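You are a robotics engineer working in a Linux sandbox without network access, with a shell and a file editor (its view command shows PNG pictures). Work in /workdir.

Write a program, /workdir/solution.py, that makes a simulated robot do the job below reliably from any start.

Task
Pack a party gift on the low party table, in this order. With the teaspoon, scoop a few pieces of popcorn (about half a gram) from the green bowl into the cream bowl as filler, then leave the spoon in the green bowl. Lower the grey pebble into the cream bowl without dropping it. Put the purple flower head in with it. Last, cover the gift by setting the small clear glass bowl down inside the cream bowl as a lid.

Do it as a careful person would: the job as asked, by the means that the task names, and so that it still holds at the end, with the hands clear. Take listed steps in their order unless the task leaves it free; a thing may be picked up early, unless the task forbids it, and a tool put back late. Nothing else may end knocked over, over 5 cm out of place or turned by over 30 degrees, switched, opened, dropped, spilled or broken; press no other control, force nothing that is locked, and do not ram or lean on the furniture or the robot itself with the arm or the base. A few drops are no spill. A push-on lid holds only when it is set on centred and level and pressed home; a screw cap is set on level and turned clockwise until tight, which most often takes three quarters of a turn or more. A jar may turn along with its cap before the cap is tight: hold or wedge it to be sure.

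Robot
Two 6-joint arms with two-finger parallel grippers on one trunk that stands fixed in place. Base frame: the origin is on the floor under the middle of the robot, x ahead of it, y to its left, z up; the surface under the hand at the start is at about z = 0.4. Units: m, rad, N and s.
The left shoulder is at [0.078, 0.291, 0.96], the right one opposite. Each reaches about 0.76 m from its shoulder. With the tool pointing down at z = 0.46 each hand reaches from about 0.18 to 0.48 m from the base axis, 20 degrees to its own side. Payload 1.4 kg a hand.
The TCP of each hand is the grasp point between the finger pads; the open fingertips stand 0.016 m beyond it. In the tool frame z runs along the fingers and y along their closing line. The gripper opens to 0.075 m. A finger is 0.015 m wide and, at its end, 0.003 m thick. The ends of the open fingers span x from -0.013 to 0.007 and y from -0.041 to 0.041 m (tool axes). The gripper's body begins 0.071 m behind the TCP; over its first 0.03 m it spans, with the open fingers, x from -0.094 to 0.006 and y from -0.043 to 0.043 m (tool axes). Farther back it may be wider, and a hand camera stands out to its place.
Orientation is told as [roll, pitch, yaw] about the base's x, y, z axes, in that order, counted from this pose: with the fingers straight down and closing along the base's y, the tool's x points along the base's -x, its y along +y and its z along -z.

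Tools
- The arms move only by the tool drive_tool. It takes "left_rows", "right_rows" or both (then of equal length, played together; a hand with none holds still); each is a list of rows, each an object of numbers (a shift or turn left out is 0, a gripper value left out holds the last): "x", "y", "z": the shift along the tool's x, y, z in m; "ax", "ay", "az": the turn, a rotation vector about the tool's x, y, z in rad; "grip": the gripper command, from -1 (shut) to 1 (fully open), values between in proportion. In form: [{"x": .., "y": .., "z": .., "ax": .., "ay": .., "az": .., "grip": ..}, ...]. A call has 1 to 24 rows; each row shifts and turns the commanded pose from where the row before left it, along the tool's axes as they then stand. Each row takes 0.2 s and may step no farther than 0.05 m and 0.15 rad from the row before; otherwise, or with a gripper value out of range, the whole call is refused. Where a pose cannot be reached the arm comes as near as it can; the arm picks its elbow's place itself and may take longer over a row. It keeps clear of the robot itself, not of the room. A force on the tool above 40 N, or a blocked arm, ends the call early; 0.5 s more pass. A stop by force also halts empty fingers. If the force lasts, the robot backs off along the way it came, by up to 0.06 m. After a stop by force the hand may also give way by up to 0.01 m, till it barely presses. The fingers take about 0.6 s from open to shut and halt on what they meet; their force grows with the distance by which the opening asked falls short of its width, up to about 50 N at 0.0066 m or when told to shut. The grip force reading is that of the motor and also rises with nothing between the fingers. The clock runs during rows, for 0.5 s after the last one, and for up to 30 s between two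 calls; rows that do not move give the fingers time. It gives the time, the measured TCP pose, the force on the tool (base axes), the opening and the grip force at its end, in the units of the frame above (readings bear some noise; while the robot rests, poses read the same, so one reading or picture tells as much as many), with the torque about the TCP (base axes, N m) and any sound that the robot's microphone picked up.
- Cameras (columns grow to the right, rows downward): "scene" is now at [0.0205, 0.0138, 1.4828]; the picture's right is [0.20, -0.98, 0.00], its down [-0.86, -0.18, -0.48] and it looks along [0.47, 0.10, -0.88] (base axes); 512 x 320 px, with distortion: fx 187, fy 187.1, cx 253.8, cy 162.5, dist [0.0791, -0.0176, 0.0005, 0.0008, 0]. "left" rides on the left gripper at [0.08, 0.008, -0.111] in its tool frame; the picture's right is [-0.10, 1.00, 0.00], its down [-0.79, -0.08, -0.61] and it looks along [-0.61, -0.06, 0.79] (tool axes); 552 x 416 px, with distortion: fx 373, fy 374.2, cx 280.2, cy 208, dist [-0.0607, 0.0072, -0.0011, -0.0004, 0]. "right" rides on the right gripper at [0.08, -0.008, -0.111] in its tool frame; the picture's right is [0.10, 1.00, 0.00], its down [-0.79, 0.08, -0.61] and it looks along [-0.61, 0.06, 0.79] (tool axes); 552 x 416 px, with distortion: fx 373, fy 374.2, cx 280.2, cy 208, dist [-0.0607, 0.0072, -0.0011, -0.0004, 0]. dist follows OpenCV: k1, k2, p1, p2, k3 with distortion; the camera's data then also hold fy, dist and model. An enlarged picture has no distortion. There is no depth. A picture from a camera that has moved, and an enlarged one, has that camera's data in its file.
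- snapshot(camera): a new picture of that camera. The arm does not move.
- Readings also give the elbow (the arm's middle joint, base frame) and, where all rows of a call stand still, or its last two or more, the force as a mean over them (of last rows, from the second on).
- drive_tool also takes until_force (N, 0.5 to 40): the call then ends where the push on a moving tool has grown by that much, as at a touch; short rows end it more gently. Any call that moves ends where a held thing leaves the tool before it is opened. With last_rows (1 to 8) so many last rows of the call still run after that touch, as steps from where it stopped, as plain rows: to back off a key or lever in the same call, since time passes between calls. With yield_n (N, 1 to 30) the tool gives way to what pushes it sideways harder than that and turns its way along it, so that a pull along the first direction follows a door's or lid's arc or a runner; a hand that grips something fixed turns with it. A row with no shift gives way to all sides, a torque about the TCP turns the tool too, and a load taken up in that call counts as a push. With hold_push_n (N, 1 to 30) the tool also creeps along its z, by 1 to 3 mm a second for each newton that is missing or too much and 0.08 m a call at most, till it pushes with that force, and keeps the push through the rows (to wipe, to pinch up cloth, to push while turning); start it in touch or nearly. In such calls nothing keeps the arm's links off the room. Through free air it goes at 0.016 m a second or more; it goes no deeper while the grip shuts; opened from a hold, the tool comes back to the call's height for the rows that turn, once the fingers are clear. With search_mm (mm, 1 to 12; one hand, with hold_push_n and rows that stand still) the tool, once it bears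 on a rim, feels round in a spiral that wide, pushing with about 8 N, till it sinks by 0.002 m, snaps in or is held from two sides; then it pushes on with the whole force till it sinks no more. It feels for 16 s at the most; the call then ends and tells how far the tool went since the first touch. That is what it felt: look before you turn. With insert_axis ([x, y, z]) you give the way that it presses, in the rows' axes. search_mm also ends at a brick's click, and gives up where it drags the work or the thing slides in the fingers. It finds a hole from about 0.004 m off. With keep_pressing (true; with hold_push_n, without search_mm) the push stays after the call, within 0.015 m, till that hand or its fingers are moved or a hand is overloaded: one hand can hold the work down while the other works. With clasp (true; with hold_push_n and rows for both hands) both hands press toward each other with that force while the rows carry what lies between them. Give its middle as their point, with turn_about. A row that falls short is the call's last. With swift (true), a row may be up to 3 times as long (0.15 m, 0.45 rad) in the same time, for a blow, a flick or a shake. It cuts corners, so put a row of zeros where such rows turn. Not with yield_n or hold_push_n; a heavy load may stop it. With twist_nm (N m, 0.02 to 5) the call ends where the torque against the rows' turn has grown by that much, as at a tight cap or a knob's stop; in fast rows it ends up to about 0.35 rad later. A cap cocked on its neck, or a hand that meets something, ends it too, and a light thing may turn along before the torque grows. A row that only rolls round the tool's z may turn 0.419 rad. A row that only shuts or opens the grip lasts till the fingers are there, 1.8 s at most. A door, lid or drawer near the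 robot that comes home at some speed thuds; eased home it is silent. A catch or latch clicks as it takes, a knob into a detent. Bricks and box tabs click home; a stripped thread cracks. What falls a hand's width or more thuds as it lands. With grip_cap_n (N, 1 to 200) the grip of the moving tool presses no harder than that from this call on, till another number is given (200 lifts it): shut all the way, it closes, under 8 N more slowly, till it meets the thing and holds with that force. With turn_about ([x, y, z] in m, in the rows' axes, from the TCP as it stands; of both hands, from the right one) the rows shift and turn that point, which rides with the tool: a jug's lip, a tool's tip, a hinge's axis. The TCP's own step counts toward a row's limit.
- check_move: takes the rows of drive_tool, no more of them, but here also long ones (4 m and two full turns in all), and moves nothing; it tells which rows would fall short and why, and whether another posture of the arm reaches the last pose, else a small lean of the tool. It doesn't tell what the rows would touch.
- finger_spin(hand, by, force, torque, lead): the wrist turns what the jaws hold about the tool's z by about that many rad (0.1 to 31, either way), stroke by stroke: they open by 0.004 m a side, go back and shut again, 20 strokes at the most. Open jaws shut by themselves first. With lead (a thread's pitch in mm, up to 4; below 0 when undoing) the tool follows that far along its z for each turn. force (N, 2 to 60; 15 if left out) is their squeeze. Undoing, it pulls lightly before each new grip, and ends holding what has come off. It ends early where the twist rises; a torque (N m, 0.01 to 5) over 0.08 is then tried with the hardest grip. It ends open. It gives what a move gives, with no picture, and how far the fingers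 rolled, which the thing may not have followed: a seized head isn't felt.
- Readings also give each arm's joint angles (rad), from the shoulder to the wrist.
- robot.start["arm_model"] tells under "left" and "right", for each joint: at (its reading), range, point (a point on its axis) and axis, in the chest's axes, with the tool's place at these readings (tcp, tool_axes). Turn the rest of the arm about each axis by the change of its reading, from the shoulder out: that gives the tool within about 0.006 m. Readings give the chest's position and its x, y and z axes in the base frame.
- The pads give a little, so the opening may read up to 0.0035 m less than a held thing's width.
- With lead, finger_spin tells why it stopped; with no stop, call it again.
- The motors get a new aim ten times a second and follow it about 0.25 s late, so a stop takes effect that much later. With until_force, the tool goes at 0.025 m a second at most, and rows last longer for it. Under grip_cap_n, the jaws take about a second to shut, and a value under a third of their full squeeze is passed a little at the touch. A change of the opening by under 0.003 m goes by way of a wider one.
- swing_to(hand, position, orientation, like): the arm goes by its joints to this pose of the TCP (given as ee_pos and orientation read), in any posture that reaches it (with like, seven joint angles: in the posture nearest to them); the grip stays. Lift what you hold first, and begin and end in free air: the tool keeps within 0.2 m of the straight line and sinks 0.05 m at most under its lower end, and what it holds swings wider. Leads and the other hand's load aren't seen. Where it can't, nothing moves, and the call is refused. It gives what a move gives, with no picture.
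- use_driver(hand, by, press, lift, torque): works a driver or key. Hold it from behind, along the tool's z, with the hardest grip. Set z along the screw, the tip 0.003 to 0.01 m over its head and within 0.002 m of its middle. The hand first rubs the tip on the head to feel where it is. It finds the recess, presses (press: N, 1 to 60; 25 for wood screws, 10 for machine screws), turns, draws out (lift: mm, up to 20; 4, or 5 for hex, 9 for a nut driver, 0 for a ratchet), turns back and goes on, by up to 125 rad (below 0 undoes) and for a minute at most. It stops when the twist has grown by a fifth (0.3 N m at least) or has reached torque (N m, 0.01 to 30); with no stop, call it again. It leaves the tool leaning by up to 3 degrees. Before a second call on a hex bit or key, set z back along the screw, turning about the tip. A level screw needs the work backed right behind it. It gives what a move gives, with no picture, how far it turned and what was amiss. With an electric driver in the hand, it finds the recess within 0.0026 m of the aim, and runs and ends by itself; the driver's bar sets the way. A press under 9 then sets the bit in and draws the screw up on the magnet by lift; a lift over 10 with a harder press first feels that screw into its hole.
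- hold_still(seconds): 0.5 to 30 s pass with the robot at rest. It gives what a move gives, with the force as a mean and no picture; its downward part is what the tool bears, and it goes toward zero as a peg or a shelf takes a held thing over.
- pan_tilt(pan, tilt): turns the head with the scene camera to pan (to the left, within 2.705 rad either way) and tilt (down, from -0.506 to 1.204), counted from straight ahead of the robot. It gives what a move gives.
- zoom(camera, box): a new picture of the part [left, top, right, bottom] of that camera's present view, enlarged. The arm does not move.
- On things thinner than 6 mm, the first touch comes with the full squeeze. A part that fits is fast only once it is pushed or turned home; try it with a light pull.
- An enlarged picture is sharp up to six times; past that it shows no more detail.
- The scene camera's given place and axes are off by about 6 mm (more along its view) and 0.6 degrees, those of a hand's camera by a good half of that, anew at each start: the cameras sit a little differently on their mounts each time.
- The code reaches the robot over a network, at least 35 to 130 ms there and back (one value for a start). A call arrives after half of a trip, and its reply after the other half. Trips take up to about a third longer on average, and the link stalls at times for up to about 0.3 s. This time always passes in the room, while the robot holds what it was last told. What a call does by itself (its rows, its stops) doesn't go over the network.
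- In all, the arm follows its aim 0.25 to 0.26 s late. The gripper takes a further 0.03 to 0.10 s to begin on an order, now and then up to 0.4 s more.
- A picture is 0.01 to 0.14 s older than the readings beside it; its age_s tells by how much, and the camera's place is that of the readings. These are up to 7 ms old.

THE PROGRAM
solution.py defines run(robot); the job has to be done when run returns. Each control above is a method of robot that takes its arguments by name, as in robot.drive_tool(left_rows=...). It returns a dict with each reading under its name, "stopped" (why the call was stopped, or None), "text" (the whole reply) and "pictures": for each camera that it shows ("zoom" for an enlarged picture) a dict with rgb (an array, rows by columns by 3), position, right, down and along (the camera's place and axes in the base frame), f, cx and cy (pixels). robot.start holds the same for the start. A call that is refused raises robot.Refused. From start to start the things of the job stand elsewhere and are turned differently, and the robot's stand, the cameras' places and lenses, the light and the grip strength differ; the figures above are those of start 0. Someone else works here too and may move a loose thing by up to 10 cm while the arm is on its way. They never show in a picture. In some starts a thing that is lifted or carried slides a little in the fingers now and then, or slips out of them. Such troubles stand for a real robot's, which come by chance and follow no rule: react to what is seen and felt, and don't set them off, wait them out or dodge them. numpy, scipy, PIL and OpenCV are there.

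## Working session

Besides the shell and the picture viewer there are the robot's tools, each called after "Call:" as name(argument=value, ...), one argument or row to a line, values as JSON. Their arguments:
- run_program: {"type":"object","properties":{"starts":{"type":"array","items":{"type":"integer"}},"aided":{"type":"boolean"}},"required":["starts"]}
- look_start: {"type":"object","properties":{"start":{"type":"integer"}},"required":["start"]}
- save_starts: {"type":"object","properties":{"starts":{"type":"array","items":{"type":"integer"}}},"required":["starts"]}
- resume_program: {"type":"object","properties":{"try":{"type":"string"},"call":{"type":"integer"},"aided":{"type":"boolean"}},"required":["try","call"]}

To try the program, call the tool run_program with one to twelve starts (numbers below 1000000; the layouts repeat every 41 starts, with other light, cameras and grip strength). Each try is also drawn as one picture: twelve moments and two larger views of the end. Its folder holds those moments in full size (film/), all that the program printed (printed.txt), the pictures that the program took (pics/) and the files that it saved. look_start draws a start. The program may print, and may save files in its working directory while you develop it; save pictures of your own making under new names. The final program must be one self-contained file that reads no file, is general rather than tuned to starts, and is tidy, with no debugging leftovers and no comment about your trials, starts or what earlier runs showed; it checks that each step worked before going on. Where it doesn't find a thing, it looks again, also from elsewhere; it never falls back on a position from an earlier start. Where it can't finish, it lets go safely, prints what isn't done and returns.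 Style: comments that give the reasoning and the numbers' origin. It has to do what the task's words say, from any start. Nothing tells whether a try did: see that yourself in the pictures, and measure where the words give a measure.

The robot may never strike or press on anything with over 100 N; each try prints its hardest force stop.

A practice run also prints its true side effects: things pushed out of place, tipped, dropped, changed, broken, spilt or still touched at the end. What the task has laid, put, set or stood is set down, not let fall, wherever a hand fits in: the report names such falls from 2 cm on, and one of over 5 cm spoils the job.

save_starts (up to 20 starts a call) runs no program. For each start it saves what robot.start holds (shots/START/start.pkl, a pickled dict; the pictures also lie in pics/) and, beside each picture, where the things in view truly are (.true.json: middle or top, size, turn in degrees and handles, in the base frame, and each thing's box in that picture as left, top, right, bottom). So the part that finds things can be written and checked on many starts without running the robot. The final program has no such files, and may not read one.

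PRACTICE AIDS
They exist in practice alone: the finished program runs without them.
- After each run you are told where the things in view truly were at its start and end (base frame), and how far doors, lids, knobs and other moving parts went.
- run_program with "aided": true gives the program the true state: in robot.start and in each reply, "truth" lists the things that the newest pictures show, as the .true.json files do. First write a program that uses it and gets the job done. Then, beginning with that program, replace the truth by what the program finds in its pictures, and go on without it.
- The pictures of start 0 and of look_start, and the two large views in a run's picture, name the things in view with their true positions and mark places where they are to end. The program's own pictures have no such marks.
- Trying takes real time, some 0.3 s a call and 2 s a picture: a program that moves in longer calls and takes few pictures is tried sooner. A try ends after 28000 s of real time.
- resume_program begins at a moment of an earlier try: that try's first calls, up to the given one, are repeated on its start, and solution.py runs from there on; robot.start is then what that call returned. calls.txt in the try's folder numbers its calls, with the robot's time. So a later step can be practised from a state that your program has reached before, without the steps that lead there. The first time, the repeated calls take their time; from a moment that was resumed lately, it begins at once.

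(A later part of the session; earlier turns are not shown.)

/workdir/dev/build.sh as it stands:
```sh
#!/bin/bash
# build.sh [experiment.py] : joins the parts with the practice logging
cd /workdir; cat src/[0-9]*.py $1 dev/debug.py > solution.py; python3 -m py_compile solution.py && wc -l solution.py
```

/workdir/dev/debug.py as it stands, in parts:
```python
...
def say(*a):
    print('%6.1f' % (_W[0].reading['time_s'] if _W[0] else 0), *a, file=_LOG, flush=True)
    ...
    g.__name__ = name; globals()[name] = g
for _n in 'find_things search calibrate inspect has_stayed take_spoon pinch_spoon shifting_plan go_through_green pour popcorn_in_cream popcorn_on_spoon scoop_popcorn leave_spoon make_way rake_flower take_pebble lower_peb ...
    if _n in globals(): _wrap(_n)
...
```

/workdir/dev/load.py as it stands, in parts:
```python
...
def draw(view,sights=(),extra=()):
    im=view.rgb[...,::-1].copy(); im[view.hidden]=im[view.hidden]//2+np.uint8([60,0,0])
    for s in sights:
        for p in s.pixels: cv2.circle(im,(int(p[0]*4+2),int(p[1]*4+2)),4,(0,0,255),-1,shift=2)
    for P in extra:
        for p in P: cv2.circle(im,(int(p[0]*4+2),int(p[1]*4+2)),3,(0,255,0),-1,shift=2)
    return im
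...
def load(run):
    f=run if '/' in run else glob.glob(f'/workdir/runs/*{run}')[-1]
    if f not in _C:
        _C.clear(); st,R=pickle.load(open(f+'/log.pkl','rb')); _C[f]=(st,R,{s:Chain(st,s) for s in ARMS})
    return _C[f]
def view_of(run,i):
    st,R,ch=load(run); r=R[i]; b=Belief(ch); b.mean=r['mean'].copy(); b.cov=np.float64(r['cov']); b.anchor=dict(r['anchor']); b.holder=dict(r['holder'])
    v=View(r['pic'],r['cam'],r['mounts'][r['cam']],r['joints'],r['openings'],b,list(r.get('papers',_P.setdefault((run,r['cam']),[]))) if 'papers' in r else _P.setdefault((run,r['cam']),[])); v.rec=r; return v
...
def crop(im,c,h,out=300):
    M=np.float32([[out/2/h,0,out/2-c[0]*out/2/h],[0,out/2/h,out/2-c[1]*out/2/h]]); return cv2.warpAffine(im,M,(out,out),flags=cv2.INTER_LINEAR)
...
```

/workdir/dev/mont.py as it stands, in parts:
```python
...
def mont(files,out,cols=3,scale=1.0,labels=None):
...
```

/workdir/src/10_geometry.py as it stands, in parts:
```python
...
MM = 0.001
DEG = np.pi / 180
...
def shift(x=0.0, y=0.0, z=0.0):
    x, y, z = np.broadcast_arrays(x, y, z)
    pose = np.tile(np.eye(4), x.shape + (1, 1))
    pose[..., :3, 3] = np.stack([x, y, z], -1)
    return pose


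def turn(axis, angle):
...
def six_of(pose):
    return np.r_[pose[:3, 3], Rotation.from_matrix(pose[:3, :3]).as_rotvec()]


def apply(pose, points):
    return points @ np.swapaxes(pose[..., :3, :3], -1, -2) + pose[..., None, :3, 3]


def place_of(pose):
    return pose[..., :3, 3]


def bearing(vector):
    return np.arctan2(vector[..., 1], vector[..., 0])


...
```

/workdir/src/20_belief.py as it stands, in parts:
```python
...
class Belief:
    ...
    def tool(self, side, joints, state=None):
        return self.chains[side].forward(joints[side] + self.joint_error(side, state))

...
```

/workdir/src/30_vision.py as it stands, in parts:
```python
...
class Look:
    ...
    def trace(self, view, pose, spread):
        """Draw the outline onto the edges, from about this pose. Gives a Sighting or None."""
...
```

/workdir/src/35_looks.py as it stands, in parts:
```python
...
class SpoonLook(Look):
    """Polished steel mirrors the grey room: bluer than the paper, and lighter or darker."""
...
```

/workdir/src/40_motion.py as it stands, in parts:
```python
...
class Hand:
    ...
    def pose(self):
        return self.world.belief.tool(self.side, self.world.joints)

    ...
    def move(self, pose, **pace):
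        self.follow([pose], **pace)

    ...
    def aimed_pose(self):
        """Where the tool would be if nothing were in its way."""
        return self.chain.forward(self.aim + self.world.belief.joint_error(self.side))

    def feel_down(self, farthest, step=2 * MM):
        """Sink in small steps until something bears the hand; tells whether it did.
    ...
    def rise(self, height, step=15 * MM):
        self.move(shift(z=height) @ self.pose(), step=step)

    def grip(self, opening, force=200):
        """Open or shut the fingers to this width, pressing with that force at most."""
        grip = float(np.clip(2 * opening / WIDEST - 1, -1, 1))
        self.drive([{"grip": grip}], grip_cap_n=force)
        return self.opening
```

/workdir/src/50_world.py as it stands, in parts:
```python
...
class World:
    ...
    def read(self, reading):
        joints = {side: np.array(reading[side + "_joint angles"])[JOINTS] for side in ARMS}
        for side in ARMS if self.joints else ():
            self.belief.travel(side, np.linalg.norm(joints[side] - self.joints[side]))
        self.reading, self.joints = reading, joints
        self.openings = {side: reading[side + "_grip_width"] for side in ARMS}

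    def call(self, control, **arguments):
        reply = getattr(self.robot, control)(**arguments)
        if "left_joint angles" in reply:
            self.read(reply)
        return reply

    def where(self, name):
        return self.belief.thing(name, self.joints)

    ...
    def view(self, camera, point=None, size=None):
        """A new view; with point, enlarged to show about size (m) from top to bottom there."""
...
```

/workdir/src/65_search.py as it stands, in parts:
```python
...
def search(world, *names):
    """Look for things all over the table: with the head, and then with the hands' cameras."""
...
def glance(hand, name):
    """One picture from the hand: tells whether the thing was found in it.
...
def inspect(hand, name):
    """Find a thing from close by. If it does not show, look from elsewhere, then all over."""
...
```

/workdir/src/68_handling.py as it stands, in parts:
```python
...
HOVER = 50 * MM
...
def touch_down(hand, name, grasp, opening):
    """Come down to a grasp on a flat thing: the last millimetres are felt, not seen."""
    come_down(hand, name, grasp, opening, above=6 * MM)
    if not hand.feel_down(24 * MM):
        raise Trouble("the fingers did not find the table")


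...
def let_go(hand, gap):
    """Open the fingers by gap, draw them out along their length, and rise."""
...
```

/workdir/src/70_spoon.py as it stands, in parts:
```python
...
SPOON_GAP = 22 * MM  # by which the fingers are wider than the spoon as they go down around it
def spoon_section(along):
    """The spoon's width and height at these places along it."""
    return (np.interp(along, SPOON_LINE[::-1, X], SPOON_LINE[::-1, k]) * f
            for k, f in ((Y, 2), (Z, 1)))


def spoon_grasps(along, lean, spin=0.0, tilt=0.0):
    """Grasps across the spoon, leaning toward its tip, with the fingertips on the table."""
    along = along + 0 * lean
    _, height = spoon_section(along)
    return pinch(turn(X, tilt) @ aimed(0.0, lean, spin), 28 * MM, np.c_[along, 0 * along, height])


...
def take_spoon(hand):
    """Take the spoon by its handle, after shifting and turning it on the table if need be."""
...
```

```bash
cd /workdir; ls runs/018_start9 runs/018_start9/film; grep -n PIC runs/018_start9/log.txt | head -40
```

```text
runs/018_start9:
calls.txt
drv.pkl
film
film.png
log.pkl
log.txt
pics
printed.txt
solution.py

runs/018_start9/film:
00_0s.png
01_12s.png
02_32s.png
03_49s.png
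04_70s.png
05_87s.png
06_101s.png
07_122s.png
08_146s.png
09_173s.png
10_206s.png
11_238s.png
4:   6.1 PIC 0 scene find_things
5:   6.1 PIC 1 scene find_things
9:   7.9 PIC 2 scene find_things/search
10:   7.9 PIC 3 scene find_things/search
11:   7.9 PIC 4 scene find_things/search
21:  15.3 PIC 5 left find_things/calibrate
25:  17.5 PIC 6 left find_things/calibrate
29:  20.8 PIC 7 left find_things/calibrate
36:  27.8 PIC 8 right find_things/calibrate
40:  29.5 PIC 9 right find_things/calibrate
44:  32.2 PIC 10 right find_things/calibrate
52:  36.6 PIC 11 right take_spoon/inspect
59:  41.8 PIC 12 right draw_in/has_stayed
77:  62.6 PIC 13 right take_spoon/inspect
85:  71.6 PIC 14 right pinch_spoon/has_stayed
114: 101.1 PIC 15 right take_spoon/inspect
120: 108.0 PIC 16 right pinch_spoon/has_stayed
132: 125.4 PIC 17 scene scoop_popcorn/popcorn_in_cream
139: 128.3 PIC 18 right go_through_green/has_stayed
146: 140.5 PIC 19 scene scoop_popcorn/popcorn_on_spoon
152: 150.0 PIC 20 right pour/has_stayed
166: 164.6 PIC 21 right take_spoon/inspect
169: 167.4 PIC 22 right take_spoon/inspect
174: 172.5 PIC 23 scene inspect/search
175: 172.5 PIC 24 scene inspect/search
176: 172.5 PIC 25 scene inspect/search
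178: 177.2 PIC 26 left inspect/search
181: 182.6 PIC 27 left inspect/search
184: 188.1 PIC 28 right inspect/search
187: 193.8 PIC 29 right inspect/search
199: 203.1 PIC 30 right take_spoon/inspect
202: 206.1 PIC 31 right take_spoon/inspect
207: 211.2 PIC 32 scene inspect/search
208: 211.2 PIC 33 scene inspect/search
209: 211.2 PIC 34 scene inspect/search
211: 215.9 PIC 35 left inspect/search
214: 221.2 PIC 36 left inspect/search
217: 226.8 PIC 37 right inspect/search
220: 232.7 PIC 38 right inspect/search
```

```bash
cd /workdir; cat > /tmp/a.py <<'E'
exec(open('/workdir/dev/load.py').read())
ims=[];lab=[]
for run in ['018_start9','018_start23','018_start2','018_start16']:
    st,R,ch=load(run); n=0
    for i,r in enumerate(R):
        if r['holder'].get('spoon') and n<4:
            n+=1
            t=[t for t in r['truth'] if t['name']=='teaspoon']
            ims.append(r['pic']['rgb'][...,::-1].copy()); lab.append(f"{run[9:]}:{i} {r['cam']} tilt {t[0]['tilt'] if t else None} w {r['openings']['right']*1e3:.1f}")
mont(ims,'/tmp/m.png',4,0.75,lab)
E
python3 /tmp/a.py; cat dev/mont.py
```

```text
import sys,cv2,numpy as np
def mont(files,out,cols=3,scale=1.0,labels=None):
    ims=[cv2.imread(f) if isinstance(f,str) else f for f in files]
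    ims=[cv2.resize(i,None,fx=scale,fy=scale,interpolation=cv2.INTER_CUBIC if scale>1 else cv2.INTER_AREA) for i in ims]
    h=max(i.shape[0] for i in ims);w=max(i.shape[1] for i in ims)
    rows=(len(ims)+cols-1)//cols
    M=np.zeros((rows*h,cols*w,3),np.uint8)
    for k,i in enumerate(ims):
        i=i.copy()
        lab=labels[k] if labels else (files[k].split('/')[-1] if isinstance(files[k],str) else str(k))
        cv2.putText(i,lab,(3,14),0,0.45,(0,0,0),3);cv2.putText(i,lab,(3,14),0,0.45,(0,255,255),1)
        M[k//cols*h:k//cols*h+i.shape[0],k%cols*w:k%cols*w+i.shape[1]]=i
    cv2.imwrite(out,M)
if __name__=='__main__':
    mont(sys.argv[4:],sys.argv[1],int(sys.argv[2]),float(sys.argv[3]))
```

View /tmp/m.png

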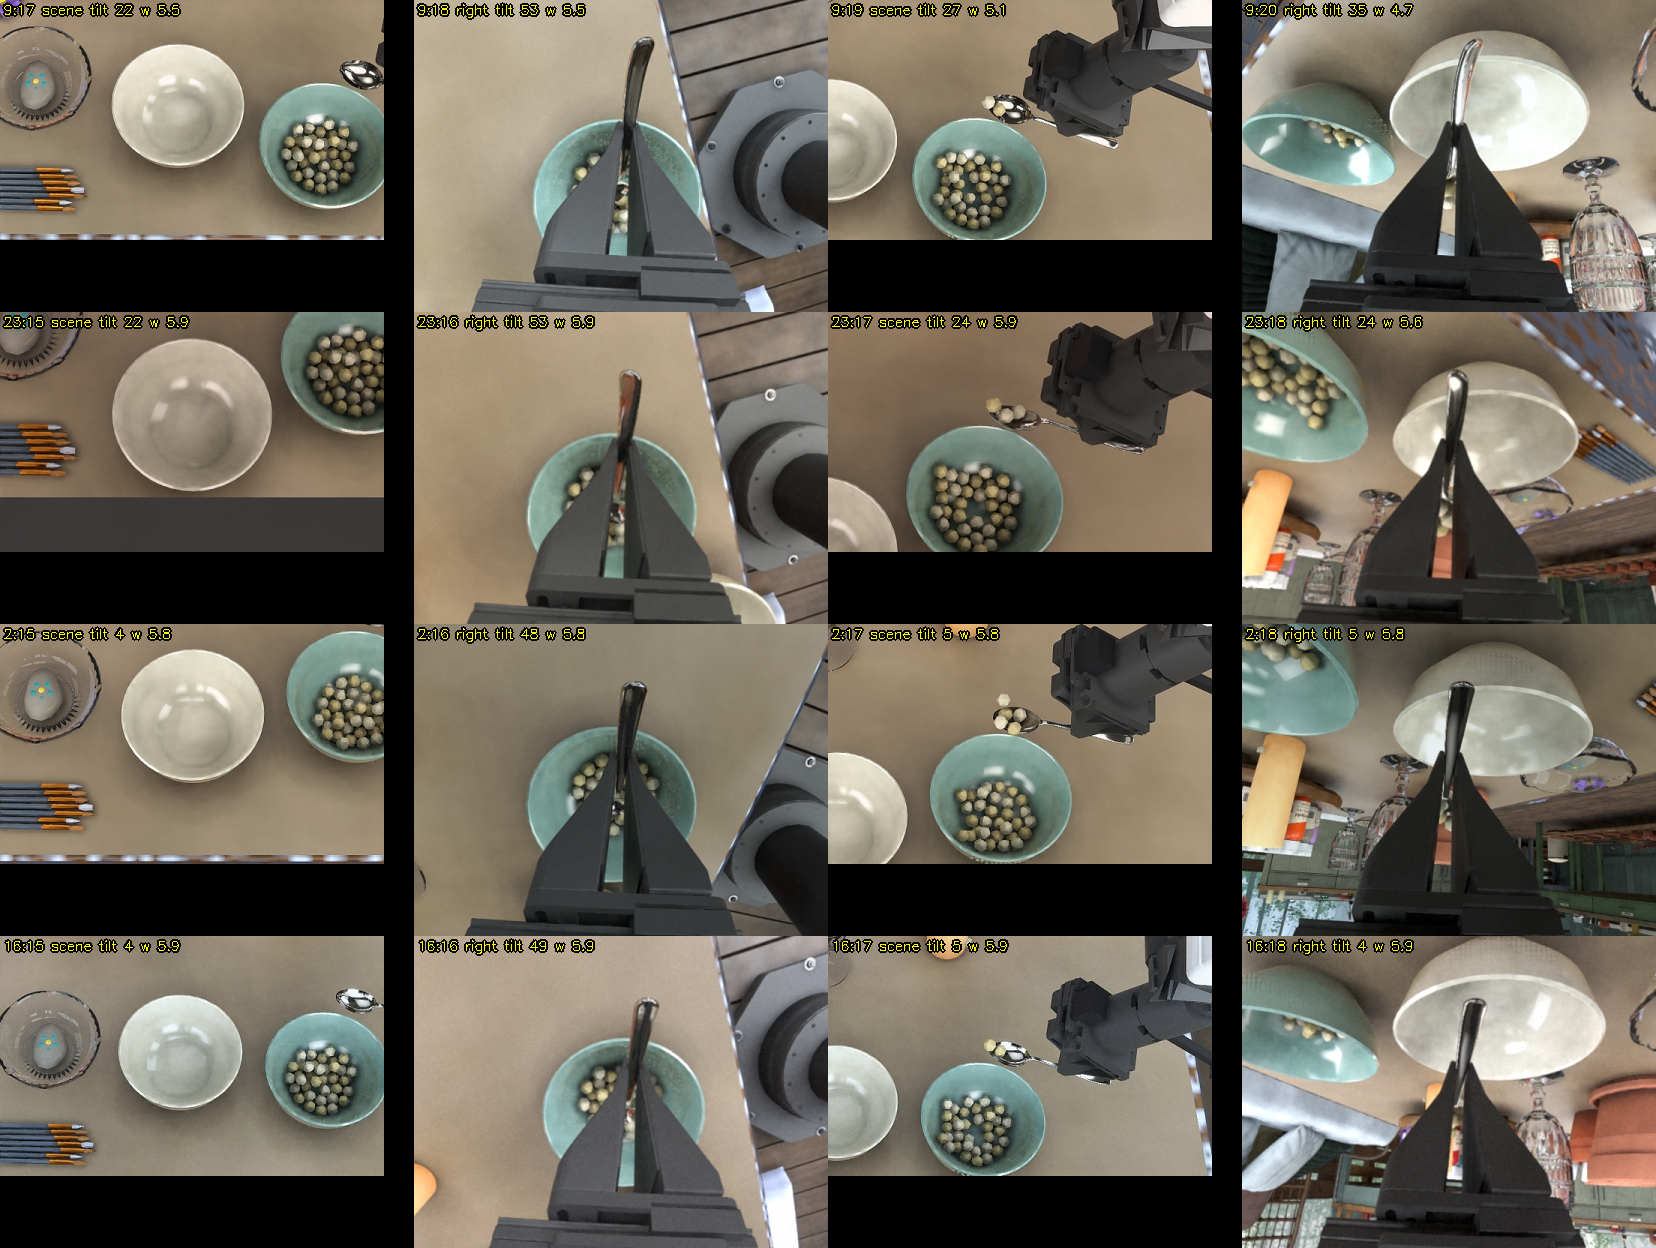

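```bash
cd /workdir; cat > dev/exp9.py <<'E'
def pinch_trials(world):
    hand = world.hands["right"]
    inspect(hand, "spoon")
    def tilt():
        world.view("right")
        return [t["tilt"] for t in world.truth if t["name"] == "teaspoon"]
    sign = 1
    for station in (-15, -25, -35):
        for slow in (0, 1):
            for off in (0, 4, -4, 8):
                sign = -sign
                grasp = spoon_grasps(station * MM, np.array([30 * DEG]))[0]
                width, _ = spoon_section(station * MM)
                g = shift(0, off * sign * MM) @ grasp
                for _ in range(3):
                    try:
                        touch_down(hand, "spoon", g, width + SPOON_GAP); break
                    except Trouble: pass
                err = place_of(np.linalg.inv(world.where("spoon")) @ hand.pose()) - place_of(grasp)
                if slow:
                    hand.grip(width + 2 * MM, 4); hand.grip(width + 8 * MM)
                w = hand.grip(0)
                a = tilt()
                world.call("hold_still", seconds=10)
                b = tilt()
                say("NOTE st", station, "slow", slow, "off %.1f" % (err[Y] * 1e3), "w %.1f %.1f" % (w * 1e3, hand.opening * 1e3), a, b)
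                hand.grip(width + SPOON_GAP)
                hand.rise(HOVER)
                glance(hand, "spoon")
STEPS = [(find_things, "f"), (pinch_trials, "p")]
E
sed -i "s/^for _n in 'find_things /for _n in 'pinch_trials put_down find_things /" dev/debug.py; dev/build.sh dev/exp9.py
```

```text
2088 solution.py
```

Call:
run_program(
  starts=[2],
  aided=true,
)

```text
start 2: the program ran to its end; ended at 734 s after 524 calls; force stops 1, the hardest at 40 N; side effects: none; picture: runs/019_start2/film.png
truly, at the start (base frame, m): teaspoon middle [0.491, -0.275, 0.407], turned -6.0 degrees; snack bowl middle [0.472, -0.137, 0.431], turned -6.0 degrees; snack bowl middle [0.45, 0.03, 0.431], turned 180.0 degrees; painted pebble middle [0.492, 0.189, 0.416], turned 180.0 degrees; fresh flower head middle [0.552, 0.319, 0.406], turned 44.0 degrees; glass rinse bowl middle [0.49, 0.19, 0.42], turned 180.0 degrees; fine paint brush middle [0.392, 0.227, 0.403], turned 0.0 degrees; fine paint brush middle [0.385, 0.225, 0.403], turned 0.0 degrees; fine paint brush middle [0.378, 0.223, 0.403], turned 0.0 degrees; fine paint brush middle [0.371, 0.221, 0.403], turned -1.0 degrees; fine paint brush middle [0.363, 0.219, 0.403], turned -1.0 degrees; fine paint brush middle [0.356, 0.227, 0.403], turned -1.0 degrees; fine paint brush middle [0.349, 0.225, 0.403], turned -1.0 degrees; glass goblet middle [0.688, 0.049, 0.49], turned 100.0 degrees; large clay pot middle [0.767, 0.193, 0.476], turned 33.0 degrees
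truly, at the end (base frame, m): teaspoon middle [0.533, -0.228, 0.407], turned -12.0 degrees; snack bowl middle [0.478, -0.106, 0.431], turned 1.0 degrees; snack bowl middle [0.45, 0.035, 0.431], turned -179.0 degrees; painted pebble middle [0.492, 0.189, 0.416], turned 180.0 degrees; fresh flower head middle [0.552, 0.319, 0.406], turned 44.0 degrees; glass rinse bowl middle [0.49, 0.19, 0.42], turned 180.0 degrees; candle switch middle [0.709, -0.142, 0.424], slid to 0.009 (shut 0.0, open 0.009); flameless candle middle [0.723, -0.116, 0.473], turned -30.0 degrees; paint bottle middle [0.809, -0.159, 0.497], turned 149.0 degrees; paint bottle middle [0.816, -0.192, 0.497], turned 142.0 degrees; flip lid middle [0.81, -0.158, 0.548], turned to -0.0 degrees (shut 0.0, open 150.0); glass goblet middle [0.688, 0.049, 0.49], turned 100.0 degrees; flip lid middle [0.816, -0.192, 0.548], turned to -0.0 degrees (shut 0.0, open 150.0); paint bottle middle [0.816, -0.126, 0.497], turned 169.0 degrees; paint bottle middle [0.831, -0.222, 0.497], turned 131.0 degrees; flip lid middle [0.816, -0.125, 0.548], turned to -0.0 degrees (shut 0.0, open 150.0)
truly, parts that move: candle switch slides from 0 (shut) to 9 (open) mm: 9 at the start, 9 to 9 on the way, 9 at the end; flip lid turns from 0 (shut) to 150 (open) degrees: -0 at the start, -0 to -0 on the way, -0 at the end; flip lid turns from 0 (shut) to 150 (open) degrees: -0 at the start, -0 to -0 on the way, -0 at the end; flip lid turns from 0 (shut) to 150 (open) degrees: -0 at the start, -0 to -0 on the way, -0 at the end; flip lid turns from 0 (shut) to 150 (open) degrees: -0 at the start, -0 to -0 on the way, -0 at the end; flip lid turns from 0 (shut) to 150 (open) degrees: -0 at the start, -0 to -0 on the way, -0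 at the end
The gift is packed.
```

```bash
cd /workdir; grep -e NOTE -e ODD -e TROUBLE runs/019_start2/log.txt | cut -c1-200
```

```text
  57.1 NOTE st -15 slow 0 off 0.1 w 5.4 5.4 [1] [1]
  82.8 NOTE st -15 slow 0 off 3.3 w 5.4 5.4 [2] [2]
 108.2 NOTE st -15 slow 0 off 3.4 w 5.8 5.8 [1] [1]
 134.3 NOTE st -15 slow 0 off 7.9 w 5.8 5.8 [2] [2]
 167.0 NOTE st -15 slow 1 off 2.1 w 5.8 5.8 [2] [2]
 199.0 NOTE st -15 slow 1 off 2.3 w 5.8 5.8 [3] [3]
 227.6 NOTE st -15 slow 1 off 4.9 w 5.8 5.8 [1] [2]
 247.7 ODD drive_tool stopped in row 1 (right hand): the force on the tool passed its limit at 40 N (the readings are from after the stop); the commanded pose is now the measured one {'stopped in row 
 260.6 NOTE st -15 slow 1 off 10.2 w 5.8 5.8 [14] [15]
 288.3 NOTE st -25 slow 0 off -0.5 w 1.4 1.4 [92] [92]
 317.4 NOTE st -25 slow 0 off 1.9 w 5.8 5.8 [18] [19]
 346.3 NOTE st -25 slow 0 off 2.0 w 5.8 5.8 [18] [18]
 373.9 NOTE st -25 slow 0 off 7.2 w 6.1 5.8 [5] [5]
 408.7 NOTE st -25 slow 1 off 0.9 w 6.5 6.5 [1] [0]
 440.0 NOTE st -25 slow 1 off 5.6 w 5.8 5.8 [13] [14]
 469.6 NOTE st -25 slow 1 off 3.4 w 6.1 5.8 [13] [14]
 502.2 NOTE st -25 slow 1 off 7.4 w 1.4 1.4 [87] [86]
 529.0 NOTE st -35 slow 0 off 1.4 w 6.1 6.1 [16] [16]
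 555.6 NOTE st -35 slow 0 off 3.4 w 6.1 6.1 [18] [18]
 583.3 NOTE st -35 slow 0 off -0.7 w 6.8 6.8 [15] [16]
 611.5 NOTE st -35 slow 0 off 8.1 w 6.5 6.5 [7] [7]
 639.1 NOTE st -35 slow 1 off 1.8 w 6.5 6.5 [19] [19]
 673.0 NOTE st -35 slow 1 off 2.2 w 6.1 6.1 [14] [15]
 704.0 NOTE st -35 slow 1 off 2.8 w 6.5 6.5 [3] [3]
 730.5 NOTE st -35 slow 1 off 6.5 w 6.8 6.8 [5] [5]
```

```bash
cd /workdir; cat > dev/exp9.py <<'E'
def pinch_trials(world):
    hand = world.hands["right"]
    take_spoon(hand); hand.feel_down(20 * MM); let_go(hand, SPOON_GAP)
    inspect(hand, "spoon")
    def tilt():
        world.view("right")
        return [t["tilt"] for t in world.truth if t["name"] == "teaspoon"]
    for rep in range(2):
      for station in (-15, -7, 1):
            for off in (0, 4, -4):
                grasp = spoon_grasps(station * MM, np.array([30 * DEG]))[0]
                width, _ = spoon_section(station * MM)
                g = shift(0, off * MM) @ grasp
                for _ in range(3):
                    try:
                        touch_down(hand, "spoon", g, width + SPOON_GAP); break
                    except Trouble: pass
                if rep: hand.move(shift(z=-2 * MM) @ hand.aimed_pose(), touching=True)
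                err = six_of(np.linalg.inv(world.where("spoon")) @ hand.pose() @ np.linalg.inv(grasp))
                w = hand.grip(0)
                a = tilt()
                say("NOTE st", station, "deep", rep, "off", err[:3] * 1e3, err[3:] / DEG, "w %.1f" % (w * 1e3), a, "az %.0f" % (bearing(world.where("spoon")[:3, X]) / DEG))
                hand.grip(width + SPOON_GAP)
                hand.rise(HOVER)
                glance(hand, "spoon")
STEPS = [(find_things, "f"), (pinch_trials, "p")]
E
dev/build.sh dev/exp9.py
```

```text
2084 solution.py
```

Call:
run_program(
  starts=[23,9],
  aided=true,
)

```text
start 23: the program ran to its end; ended at 399 s after 381 calls; force stops 0; side effects: none; picture: runs/020_start23/film.png
truly, at the start (base frame, m): teaspoon middle [0.487, -0.35, 0.407], turned 109.0 degrees; snack bowl middle [0.39, -0.18, 0.431], turned 180.0 degrees; snack bowl middle [0.338, -0.026, 0.431], turned -180.0 degrees; painted pebble middle [0.441, 0.139, 0.416], turned 180.0 degrees; fresh flower head middle [0.503, 0.274, 0.406], turned -120.0 degrees; glass rinse bowl middle [0.44, 0.14, 0.42], turned 180.0 degrees; fine paint brush middle [0.342, 0.177, 0.403], turned 0.0 degrees; fine paint brush middle [0.335, 0.175, 0.403], turned 0.0 degrees; fine paint brush middle [0.328, 0.173, 0.403], turned 0.0 degrees; fine paint brush middle [0.321, 0.171, 0.403], turned -1.0 degrees; fine paint brush middle [0.313, 0.169, 0.403], turned -1.0 degrees; fine paint brush middle [0.306, 0.177, 0.403], turned -1.0 degrees; fine paint brush middle [0.299, 0.175, 0.403], turned -1.0 degrees; glass goblet middle [0.638, -0.001, 0.49], turned 100.0 degrees; flameless candle middle [0.673, -0.166, 0.473], turned -30.0 degrees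; flip lid middle [0.76, -0.208, 0.548], turned to -0.0 degrees (shut 0.0, open 150.0)
truly, at the end (base frame, m): teaspoon middle [0.491, -0.348, 0.407], turned 78.0 degrees; snack bowl middle [0.39, -0.18, 0.431], turned 180.0 degrees; snack bowl middle [0.338, -0.026, 0.431], turned -180.0 degrees; painted pebble middle [0.441, 0.139, 0.416], turned 180.0 degrees; fresh flower head middle [0.503, 0.274, 0.406], turned -120.0 degrees; glass rinse bowl middle [0.44, 0.14, 0.42], turned 180.0 degrees; candle switch middle [0.659, -0.192, 0.424], slid to 0.009 (shut 0.0, open 0.009); flameless candle middle [0.673, -0.166, 0.473], turned -30.0 degrees; paint bottle middle [0.766, -0.242, 0.497], turned 142.0 degrees; paint bottle middle [0.781, -0.272, 0.497], turned 131.0 degrees; paint bottle middle [0.759, -0.209, 0.497], turned 149.0 degrees; flip lid middle [0.766, -0.242, 0.548], turned to -0.0 degrees (shut 0.0, open 150.0); flip lid middle [0.781, -0.272, 0.548], turned to -0.0 degrees (shut 0.0, open 150.0); flip lid middle [0.76, -0.208, 0.548], turned to -0.0 degrees (shut 0.0, open 150.0); paint bottle middle [0.807, -0.3, 0.497], turned 155.0 degrees; paint bottle middle [0.766, -0.176, 0.497], turned 169.0 degrees
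truly, parts that move: flip lid turns from 0 (shut) to 150 (open) degrees: -0 at the start, -0 to -0 on the way, -0 at the end; flip lid turns from 0 (shut) to 150 (open) degrees: -0 at the start, -0 to -0 on the way, -0 at the end; flip lid turns from 0 (shut) to 150 (open) degrees: -0 at the start, -0 to -0 on the way, -0 at the end; flip lid turns from 0 (shut) to 150 (open) degrees: -0 at the start, -0 to -0 on the way, -0 at the end; candle switch slides from 0 (shut) to 9 (open) mm: 9 at the start, 9 to 9 on the way, 9 at the end; flip lid turns from 0 (shut) to 150 (open) degrees: -0 at the start, -0 to -0 on the way, -0 at the end; flip lid turns from 0 (shut) to 150 (open) degrees: -0 at the start, -0 to -0 on the way, -0 at the end
The gift is packed.

start 9: the program ran to its end; ended at 742 s after 685 calls; force stops 0; side effects: none; picture: runs/020_start9/film.png
truly, at the start (base frame, m): teaspoon middle [0.566, -0.37, 0.407], turned -105.0 degrees; snack bowl middle [0.404, -0.179, 0.431], turned 177.0 degrees; snack bowl middle [0.45, -0.02, 0.431], turned 180.0 degrees; painted pebble middle [0.491, 0.139, 0.416], turned 180.0 degrees; fresh flower head middle [0.606, 0.189, 0.406], turned 110.0 degrees; glass rinse bowl middle [0.49, 0.14, 0.42], turned 180.0 degrees; fine paint brush middle [0.363, 0.169, 0.403], turned -1.0 degrees; fine paint brush middle [0.371, 0.171, 0.403], turned -1.0 degrees; fine paint brush middle [0.378, 0.173, 0.403], turned 0.0 degrees; fine paint brush middle [0.385, 0.175, 0.403], turned 0.0 degrees; fine paint brush middle [0.392, 0.177, 0.403], turned 0.0 degrees; fine paint brush middle [0.356, 0.177, 0.403], turned -1.0 degrees; fine paint brush middle [0.349, 0.175, 0.403], turned -1.0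 degrees; flameless candle middle [0.723, -0.166, 0.473], turned -30.0 degrees; glass goblet middle [0.688, -0.001, 0.49], turned 100.0 degrees; candle switch middle [0.709, -0.192, 0.424], slid to 0.009 (shut 0.0, open 0.009)
truly, at the end (base frame, m): teaspoon middle [0.541, -0.356, 0.407], turned -56.0 degrees; snack bowl middle [0.404, -0.179, 0.431], turned 177.0 degrees; snack bowl middle [0.45, -0.02, 0.431], turned 180.0 degrees; painted pebble middle [0.491, 0.139, 0.416], turned 180.0 degrees; fresh flower head middle [0.606, 0.189, 0.406], turned 110.0 degrees; glass rinse bowl middle [0.49, 0.14, 0.42], turned 180.0 degrees; candle switch middle [0.709, -0.192, 0.424], slid to 0.009 (shut 0.0, open 0.009); flameless candle middle [0.723, -0.166, 0.473], turned -30.0 degrees; paint bottle middle [0.816, -0.242, 0.497], turned 142.0 degrees; paint bottle middle [0.831, -0.272, 0.497], turned 131.0 degrees; flip lid middle [0.816, -0.242, 0.548], turned to -0.0 degrees (shut 0.0, open 150.0); paint bottle middle [0.809, -0.209, 0.497], turned 149.0 degrees; flip lid middle [0.831, -0.272, 0.548], turned to -0.0 degrees (shut 0.0, open 150.0); flip lid middle [0.81, -0.208, 0.548], turned to -0.0 degrees (shut 0.0, open 150.0); paint bottle middle [0.857, -0.3, 0.497], turned 155.0 degrees; flip lid middle [0.857, -0.3, 0.548], turned to -0.0 degrees (shut 0.0, open 150.0)
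truly, parts that move: candle switch slides from 0 (shut) to 9 (open) mm: 9 at the start, 9 to 9 on the way, 9 at the end; flip lid turns from 0 (shut) to 150 (open) degrees: -0 at the start, -0 to -0 on the way, -0 at the end; flip lid turns from 0 (shut) to 150 (open) degrees: -0 at the start, -0 to -0 on the way, -0 at the end; flip lid turns from 0 (shut) to 150 (open) degrees: -0 at the start, -0 to -0 on the way, -0 at the end; flip lid turns from 0 (shut) to 150 (open) degrees: -0 at the start, -0 to -0 on the way, -0 at the end; flip lid turns from 0 (shut) to 150 (open) degrees: -0 at the start, -0 to -0 on the way, -0 at the end; flip lid turns from 0 (shut) to 150 (open) degrees: -0 at the start, -0 to -0 on the way, -0 at the end
pinch_trials: a pose is out of reach
The gift is packed.
```

```bash
cd /workdir; grep -h -e NOTE -e ODD -e TROUBLE runs/020_start*/log.txt | cut -c1-150
```

```text
 118.3 NOTE st -15 deep 0 off [ 0.6  0.1 -1.2] [ 0.5 -0.3  0.3] w 5.6 [13] az 72
 133.5 NOTE st -15 deep 0 off [-0.1  3.3 -1.8] [ 0.5  0.1 -0.2] w 5.6 [14] az 73
 147.8 NOTE st -15 deep 0 off [-0.9 -4.7 -0.4] [0.2 0.  0.3] w 5.6 [12] az 72
 163.6 NOTE st -7 deep 0 off [-1.7 -2.4 -2.2] [ 0.3  0.2 -0.5] w 5.2 [13] az 72
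 179.2 NOTE st -7 deep 0 off [-1.2  2.5 -2.1] [ 0.6 -0.  -0.1] w 5.2 [13] az 72
 194.2 NOTE st -7 deep 0 off [-0.1 -4.7 -1.1] [ 0.2  0.  -0.4] w 5.2 [0] az 72
 209.3 NOTE st 1 deep 0 off [-0.  -1.8 -2.3] [ 0.1 -0.  -0.1] w 5.2 [0] az 72
 225.6 NOTE st 1 deep 0 off [-0.5  2.9 -2.2] [ 0.5 -0.   0. ] w 4.8 [7] az 72
 240.5 NOTE st 1 deep 0 off [-0.6 -4.5 -0.8] [ 0.1 -0.1  0.1] w 4.8 [2] az 72
 257.7 NOTE st -15 deep 1 off [-1.  -1.6 -2.3] [ 1.1 -0.3 -0.2] w 5.9 [1] az 72
 275.1 NOTE st -15 deep 1 off [-2.4  3.1 -2.8] [ 1.  0. -0.] w 5.9 [0] az 72
 290.4 NOTE st -15 deep 1 off [ 0.  -2.2 -0.6] [ 0.8  0.  -0.3] w 5.9 [5] az 72
 306.3 NOTE st -7 deep 1 off [-1.  -1.1 -1.9] [ 0.4 -0.2  0.3] w 5.6 [5] az 72
 325.5 NOTE st -7 deep 1 off [ 0.6  7.1 -1.6] [ 1.6 -0.  -0. ] w 5.2 [2] az 72
 340.6 NOTE st -7 deep 1 off [-1.  -4.9 -1.9] [ 0.9  0.2 -0.1] w 5.2 [18] az 72
 361.5 NOTE st 1 deep 1 off [-0.2 -1.7 -1.9] [ 0.8  0.  -0.2] w 4.4 [22] az 73
 380.1 NOTE st 1 deep 1 off [-1.7  3.3 -0.9] [ 0.8  0.  -0.5] w 4.8 [12] az 74
 395.2 NOTE st 1 deep 1 off [-0.2 -6.1 -0.3] [-0.4 -0.  -0.1] w 4.4 [23] az 74
 147.1 NOTE st -15 deep 0 off [2.4 0.2 0. ] [-0.8  0.   0. ] w 5.5 [18] az -92
 163.3 NOTE st -15 deep 0 off [-0.2  6.5  1.6] [-0.  -0.2  0.3] w 5.9 [7] az -92
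 179.7 NOTE st -15 deep 0 off [-0.8 -3.4 -0.6] [-0.4 -0.   0. ] w 5.9 [2] az -92
 197.1 NOTE st -7 deep 0 off [-2.1  2.3  0.5] [-0.5  0.1  0.1] w 5.1 [5] az -92
 216.3 NOTE st -7 deep 0 off [-3.1  3.9  3.9] [ 0.9 -0.6  0.4] w 4.7 [15] az -91
 232.5 NOTE st -7 deep 0 off [  0.9 -10.2   3.7] [-1.1 -0.1  0.4] w 4.7 [19] az -96
 248.3 NOTE st 1 deep 0 off [-3.1 12.1 11. ] [ 1.9 -0.   0.1] w 4.3 [7] az -96
 264.1 NOTE st 1 deep 0 off [-2.   4.1 15.3] [1.4 0.2 0.4] w 4.3 [3] az -99
 280.6 NOTE st 1 deep 0 off [-2.6 16.4 20.5] [2.7 0.4 0.1] w 0.0 [18] az -99
 300.6 ODD drive_tool None {'right hand out of reach, approached as far as the arm can': 'row 1 (row 1: joint 2 at its end (1 is at the shoulder); sho
 302.3 NOTE st -15 deep 1 off [-2.1  2.8  3.7] [ 2.  -0.1 -0.1] w 5.5 [21] az -97
 318.9 NOTE st -15 deep 1 off [-0.8 -0.3  8. ] [0.5 0.1 0.8] w 4.7 [16] az -92
 334.2 NOTE st -15 deep 1 off [-0.9  2.7 11.5] [1.6 0.2 0. ] w 5.1 [17] az -97
 349.1 NOTE st -7 deep 1 off [-0.7  7.9 15.2] [1.5 0.4 0.2] w 3.9 [16] az -98
 351.4 ODD drive_tool None {'right hand out of reach, approached as far as the arm can': 'row 1 (row 1: the arm is stretched; short by 0.0 m and 0.07 
 363.0 NOTE st -7 deep 1 off [-4.  -5.6 14.8] [0.4 0.  0.6] w 0.0 [18] az -100
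 370.6 NOTE st -7 deep 1 off [ -4.5 -32.2  55.7] [ 1.3 -0.1  3.1] w 0.0 [13] az -104
 378.6 NOTE st 1 deep 1 off [-15.3 -34.  104.4] [ 1.  -0.2  2.9] w 0.0 [13] az -104
 386.5 NOTE st 1 deep 1 off [-15.1 -28.5 152.2] [ 1.9 -0.   2.7] w 0.0 [13] az -104
 394.7 TROUBLE pinch_trials a pose is out of reach
 469.8 NOTE st -15 deep 0 off [0.8 2.7 4. ] [-0.3  0.1  0.1] w 5.1 [19] az -47
 483.3 NOTE st -15 deep 0 off [-1.2  3.8  2.8] [-0.7  0.3 -0. ] w 5.5 [15] az -53
 499.8 NOTE st -15 deep 0 off [-1.1 -3.8  2.4] [-0.9  0.4  0.2] w 5.5 [19] az -53
 517.7 NOTE st -7 deep 0 off [2.  1.3 2.8] [-0.9  0.4  0.3] w 4.7 [17] az -53
 531.2 NOTE st -7 deep 0 off [0.3 5.4 3.1] [-0.9  0.8  0.5] w 5.1 [11] az -52
 550.5 NOTE st -7 deep 0 off [ 1.4 -0.3  1.8] [-0.4  0.1  0.6] w 5.1 [19] az -52
 566.6 NOTE st 1 deep 0 off [-1.4 -0.4 -0. ] [-1.   0.7  0.6] w 4.7 [0] az -49
 584.5 NOTE st 1 deep 0 off [3.2 7.2 0.4] [-0.5  0.4  0.2] w 4.7 [13] az -50
 597.2 NOTE st 1 deep 0 off [-1.5 -3.6  4.4] [-0.8  0.4  0.1] w 4.3 [7] az -51
 614.2 NOTE st -15 deep 1 off [1.4 2.5 4.9] [-0.8  0.3  0.2] w 2.0 [89] az -51
 628.0 NOTE st -15 deep 1 off [ 1.1 13.3 20. ] [ 1.8 -1.   0.1] w 0.0 [5] az -75
 642.8 NOTE st -15 deep 1 off [-0.2  4.1  9. ] [ 1.5 -0.4  0.1] w 5.5 [4] az -75
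 659.8 NOTE st -7 deep 1 off [-0.  -2.3  5.6] [ 0.8 -0.4  0.5] w 5.1 [13] az -75
 679.0 NOTE st -7 deep 1 off [-2.4 -0.9  4.5] [ 1.3 -0.7  0.4] w 2.0 [89] az -75
 697.5 NOTE st -7 deep 1 off [-2.3 -4.8  3.6] [-1.5  0.9  0.5] w 5.1 [18] az -54
 711.9 NOTE st 1 deep 1 off [1.3 2.7 3.8] [-0.8  0.3  0.1] w 4.7 [3] az -54
 726.4 NOTE st 1 deep 1 off [-0.2  8.3  1.8] [-0.4  0.3  0.3] w 4.7 [10] az -54
 739.3 NOTE st 1 deep 1 off [4.  2.5 8.6] [ 0.1 -0.4  0.1] w 4.3 [12] az -55
```

```bash
cd /workdir; cat > /tmp/a.py <<'E'
exec(open('/workdir/dev/load.py').read())
import re
ims=[];lab=[];out=[]
for run in ['019_start2','020_start23','020_start9']:
    st,R,ch=load(run); L=open(f'/workdir/runs/{run}/log.txt').read().split('\n')
    for k,l in enumerate(L):
        if 'NOTE' not in l: continue
        i=int(re.search(r'PIC (\d+)',[x for x in L[:k] if ' PIC ' in x][-1])[1]); station=float(l.split()[3])*MM
        r=R[i]
        if r['openings']['right']<0.003: continue
        v=view_of(run,i); t=[t for t in r['truth'] if t['name']=='teaspoon'][0]
        grasp=spoon_grasps(station,np.array([30*DEG]))[0]
        _,h=spoon_section(station); slope=np.arctan2(list(spoon_section(station+7*MM))[1]-list(spoon_section(station-7*MM))[1],14*MM)
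        P=shift(station,0,h)@turn(Y,-slope)
        look=SpoonLook(); look.points=apply(np.linalg.inv(P),look.points)
        look.points=look.points[look.points[:,0]<0.02]
        pose=v.belief.tool('right',v.joints)@np.linalg.inv(grasp)@P
        s=look.trace(v,pose,np.array([4*MM,0.7*MM,2*MM,20*DEG,2*DEG,0.5*DEG]))
        if s is None: print(run,i,'none'); continue
        six=six_of(np.linalg.inv(pose)@s.pose)
        print(run[9:],i,'st %.0f'%(station*1e3),'true',t['tilt'],'roll %.0f'%(six[3]/DEG),six[:3]*1e3,six[4:]/DEG,'%.2f %.2f'%(s.shown,s.share))
        if station==-15*MM:
            ims.append(crop(draw(v,[s]),(290,130),100,260)); lab.append(f"{t['tilt']} {six[3]/DEG:.0f}")
mont(ims[:18],'/tmp/m.png',6,1,lab)
E
python3 /tmp/a.py
```

```text
2 14 st -15 true 1 roll -2 [-3.4  -0.15  0.66] [ 0.74 -0.1 ] 0.64 1.00
2 18 st -15 true 2 roll -1 [-2.04 -0.23  0.31] [ 0.65 -0.08] 0.63 1.00
2 22 st -15 true 1 roll -1 [ 0.96 -0.21  1.07] [ 1.14 -0.02] 0.57 1.00
2 26 st -15 true 2 roll 1 [ 0.24 -0.06  1.43] [ 1.12 -0.06] 0.59 1.00
2 30 st -15 true 2 roll -0 [ 0.96 -0.35  1.13] [1.21 0.  ] 0.58 1.00
2 34 st -15 true 3 roll 1 [ 0.4  -0.08  1.7 ] [ 1.21 -0.04] 0.58 1.00
2 38 st -15 true 2 roll 0 [ 1.4  -0.09  1.74] [ 1.34 -0.05] 0.56 1.00
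2 42 st -15 true 15 roll -13 [ 4.59 -0.33  0.41] [0.71 0.14] 0.54 0.97
2 50 st -25 true 19 roll 12 [-2.91  0.15  0.12] [0.24 0.01] 0.65 1.00
2 54 st -25 true 18 roll 11 [-2.95  0.1   0.46] [0.25 0.  ] 0.65 1.00
2 58 st -25 true 5 roll -1 [-3.25 -0.02  0.87] [ 0.31 -0.04] 0.64 1.00
2 62 st -25 true 0 roll -2 [ 0.24 -0.29  0.62] [ 0.84 -0.03] 0.61 0.98
2 66 st -25 true 14 roll -9 [-1.02  0.1   0.15] [-0.17  0.02] 0.62 0.99
2 70 st -25 true 14 roll -9 [-1.34  0.06 -0.12] [-0.22  0.05] 0.64 0.99
2 78 st -35 true 16 roll 8 [-8.77  0.13  0.29] [-0.48 -0.01] 0.61 0.99
2 82 st -35 true 18 roll 10 [-6.01  0.26  0.49] [-0.27  0.03] 0.56 0.99
2 86 st -35 true 16 roll 11 [-0.18  0.03  0.79] [0.54 0.04] 0.44 0.98
2 90 st -35 true 7 roll 1 [-7.89  0.09 -0.34] [-0.28 -0.15] 0.61 0.99
2 94 st -35 true 19 roll 11 [-3.07  0.08  0.72] [0.11 0.01] 0.49 1.00
2 98 st -35 true 15 roll 13 [ 0.01  0.19 -0.53] [-0.39 -0.06] 0.46 0.88
2 102 st -35 true 3 roll 0 [-6.23 -0.08 -0.37] [-0.13 -0.13] 0.59 0.98
2 106 st -35 true 5 roll 2 [-4.02  0.23  0.39] [ 0.19 -0.09] 0.54 0.97
23 17 st -15 true 13 roll -13 [ 2.8  -0.07 -0.65] [-0.76  0.19] 0.59 1.00
23 20 st -15 true 14 roll -20 [ 2.63  0.06 -0.08] [-0.22  0.07] 0.58 1.00
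23 23 st -15 true 12 roll -15 [ 2.9   0.13 -0.67] [-0.81  0.17] 0.59 1.00
23 26 st -7 true 13 roll -13 [ 5.68  0.03 -0.69] [-0.81  0.27] 0.64 1.00
23 29 st -7 true 13 roll -18 [ 3.99  0.14 -0.18] [-0.66  0.21] 0.66 1.00
23 32 st -7 true 0 roll -2 [ 2.03  0.08 -0.72] [-0.61  0.12] 0.69 1.00
23 35 st 1 true 0 roll -7 [ 3.14  0.4  -0.07] [ 0.32 -0.12] 0.69 1.00
23 38 st 1 true 7 roll -10 [2.83 0.26 0.07] [ 0.1  -0.01] 0.69 1.00
23 41 st 1 true 2 roll -6 [ 2.08  0.24 -0.09] [-0.1   0.01] 0.70 1.00
23 44 st -15 true 1 roll 4 [ 4.54  0.13 -0.76] [0.12 0.02] 0.55 1.00
23 47 st -15 true 0 roll -8 [5.41 0.15 0.04] [0.36 0.04] 0.53 1.00
23 50 st -15 true 5 roll 4 [ 1.95  0.24 -0.94] [-0.39 -0.06] 0.59 1.00
23 53 st -7 true 5 roll -5 [ 4.53  0.28 -0.29] [-0.14  0.01] 0.64 1.00
23 56 st -7 true 2 roll -6 [ 1.82  0.4  -0.19] [-0.1  -0.09] 0.69 1.00
23 59 st -7 true 18 roll 12 [1.94 0.05 1.22] [1.08 0.09] 0.65 0.99
23 63 st 1 true 22 roll 9 [-0.04 -0.15  1.  ] [0.69 0.19] 0.71 0.95
23 66 st 1 true 12 roll 11 [1.83 0.06 0.35] [1.49 0.16] 0.69 1.00
23 69 st 1 true 23 roll 13 [ 2.23 -0.18  0.26] [ 0.35 -0.01] 0.69 0.98
9 19 st -15 true 18 roll 21 [-0.12  0.52 -0.74] [-0.57 -0.21] 0.63 0.99
9 22 st -15 true 7 roll 6 [ 0.99  0.44 -1.29] [-0.42 -0.12] 0.62 0.99
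9 25 st -15 true 2 roll 7 [ 1.72 -0.03 -1.25] [-0.12  0.05] 0.61 0.99
9 28 st -7 true 5 roll -7 [ 3.03  0.11 -1.06] [-0.33  0.1 ] 0.69 0.98
9 31 st -7 true 15 roll -13 [-3.84  0.25 -0.97] [ 0.15 -0.13] 0.78 0.89
9 34 st -7 true 19 roll 15 [-3.05  0.29 -0.01] [ 0.32 -0.13] 0.75 0.99
9 37 st 1 true 7 roll -21 [-4.61  0.65 -1.26] [-0.96 -0.05] 0.66 0.91
9 40 st 1 true 3 roll -28 [ 1.78 -0.46 -0.88] [-2.66  0.53] 0.71 0.90
9 46 st -15 true 21 roll 18 [-1.13  0.39 -0.12] [-0.22 -0.06] 0.63 0.99
9 49 st -15 true 16 roll -17 [-5.66  0.33 -1.39] [-0.48 -0.05] 0.72 0.80
9 52 st -15 true 17 roll -17 [ 1.39  0.04 -1.24] [-1.18  0.19] 0.61 0.90
9 55 st -7 true 16 roll 37 [ 0.6   0.01 -0.74] [-0.85 -0.07] 0.73 0.71
9 73 st -15 true 19 roll -20 [-3.31  0.12 -0.42] [-0.03 -0.08] 0.66 1.00
9 76 st -15 true 15 roll 8 [ 2.64  0.24 -0.79] [ 0.09 -0.14] 0.59 1.00
9 79 st -15 true 19 roll 12 [ 1.35  0.15 -1.14] [-0.14 -0.14] 0.61 1.00
9 82 st -7 true 17 roll 4 [-0.95  0.54 -0.85] [ 0.02 -0.43] 0.74 1.00
9 85 st -7 true 11 roll -2 [ 2.97  0.35 -1.39] [-0.12 -0.18] 0.69 1.00
9 88 st -7 true 19 roll 12 [ 3.64  0.37 -0.6 ] [ 0.32 -0.27] 0.67 1.00
9 91 st 1 true 0 roll -6 [ 0.62  0.21 -0.31] [ 1.51 -0.4 ] 0.71 1.00
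9 94 st 1 true 13 roll -14 [2.86 0.39 0.27] [ 1.27 -0.19] 0.69 0.98
9 97 st 1 true 7 roll -6 [-4.78  0.26  0.64] [ 0.89 -0.23] 0.69 0.97
9 106 st -15 true 4 roll 14 [-3.35 -0.4  -2.08] [-0.84  0.05] 0.69 0.88
9 109 st -7 true 13 roll 6 [ 0.57  0.08 -1.07] [ 0.04 -0.23] 0.72 1.00
9 115 st -7 true 18 roll 4 [-1.38  0.65  0.71] [ 0.47 -0.44] 0.72 0.88
9 118 st 1 true 3 roll 1 [-2.72  0.32  1.18] [ 1.14 -0.39] 0.74 0.98
9 121 st 1 true 10 roll -11 [2.28 0.33 1.29] [ 1.91 -0.26] 0.69 1.00
9 124 st 1 true 12 roll -6 [-4.42  0.43 -1.26] [-0.41 -0.02] 0.66 1.00
```

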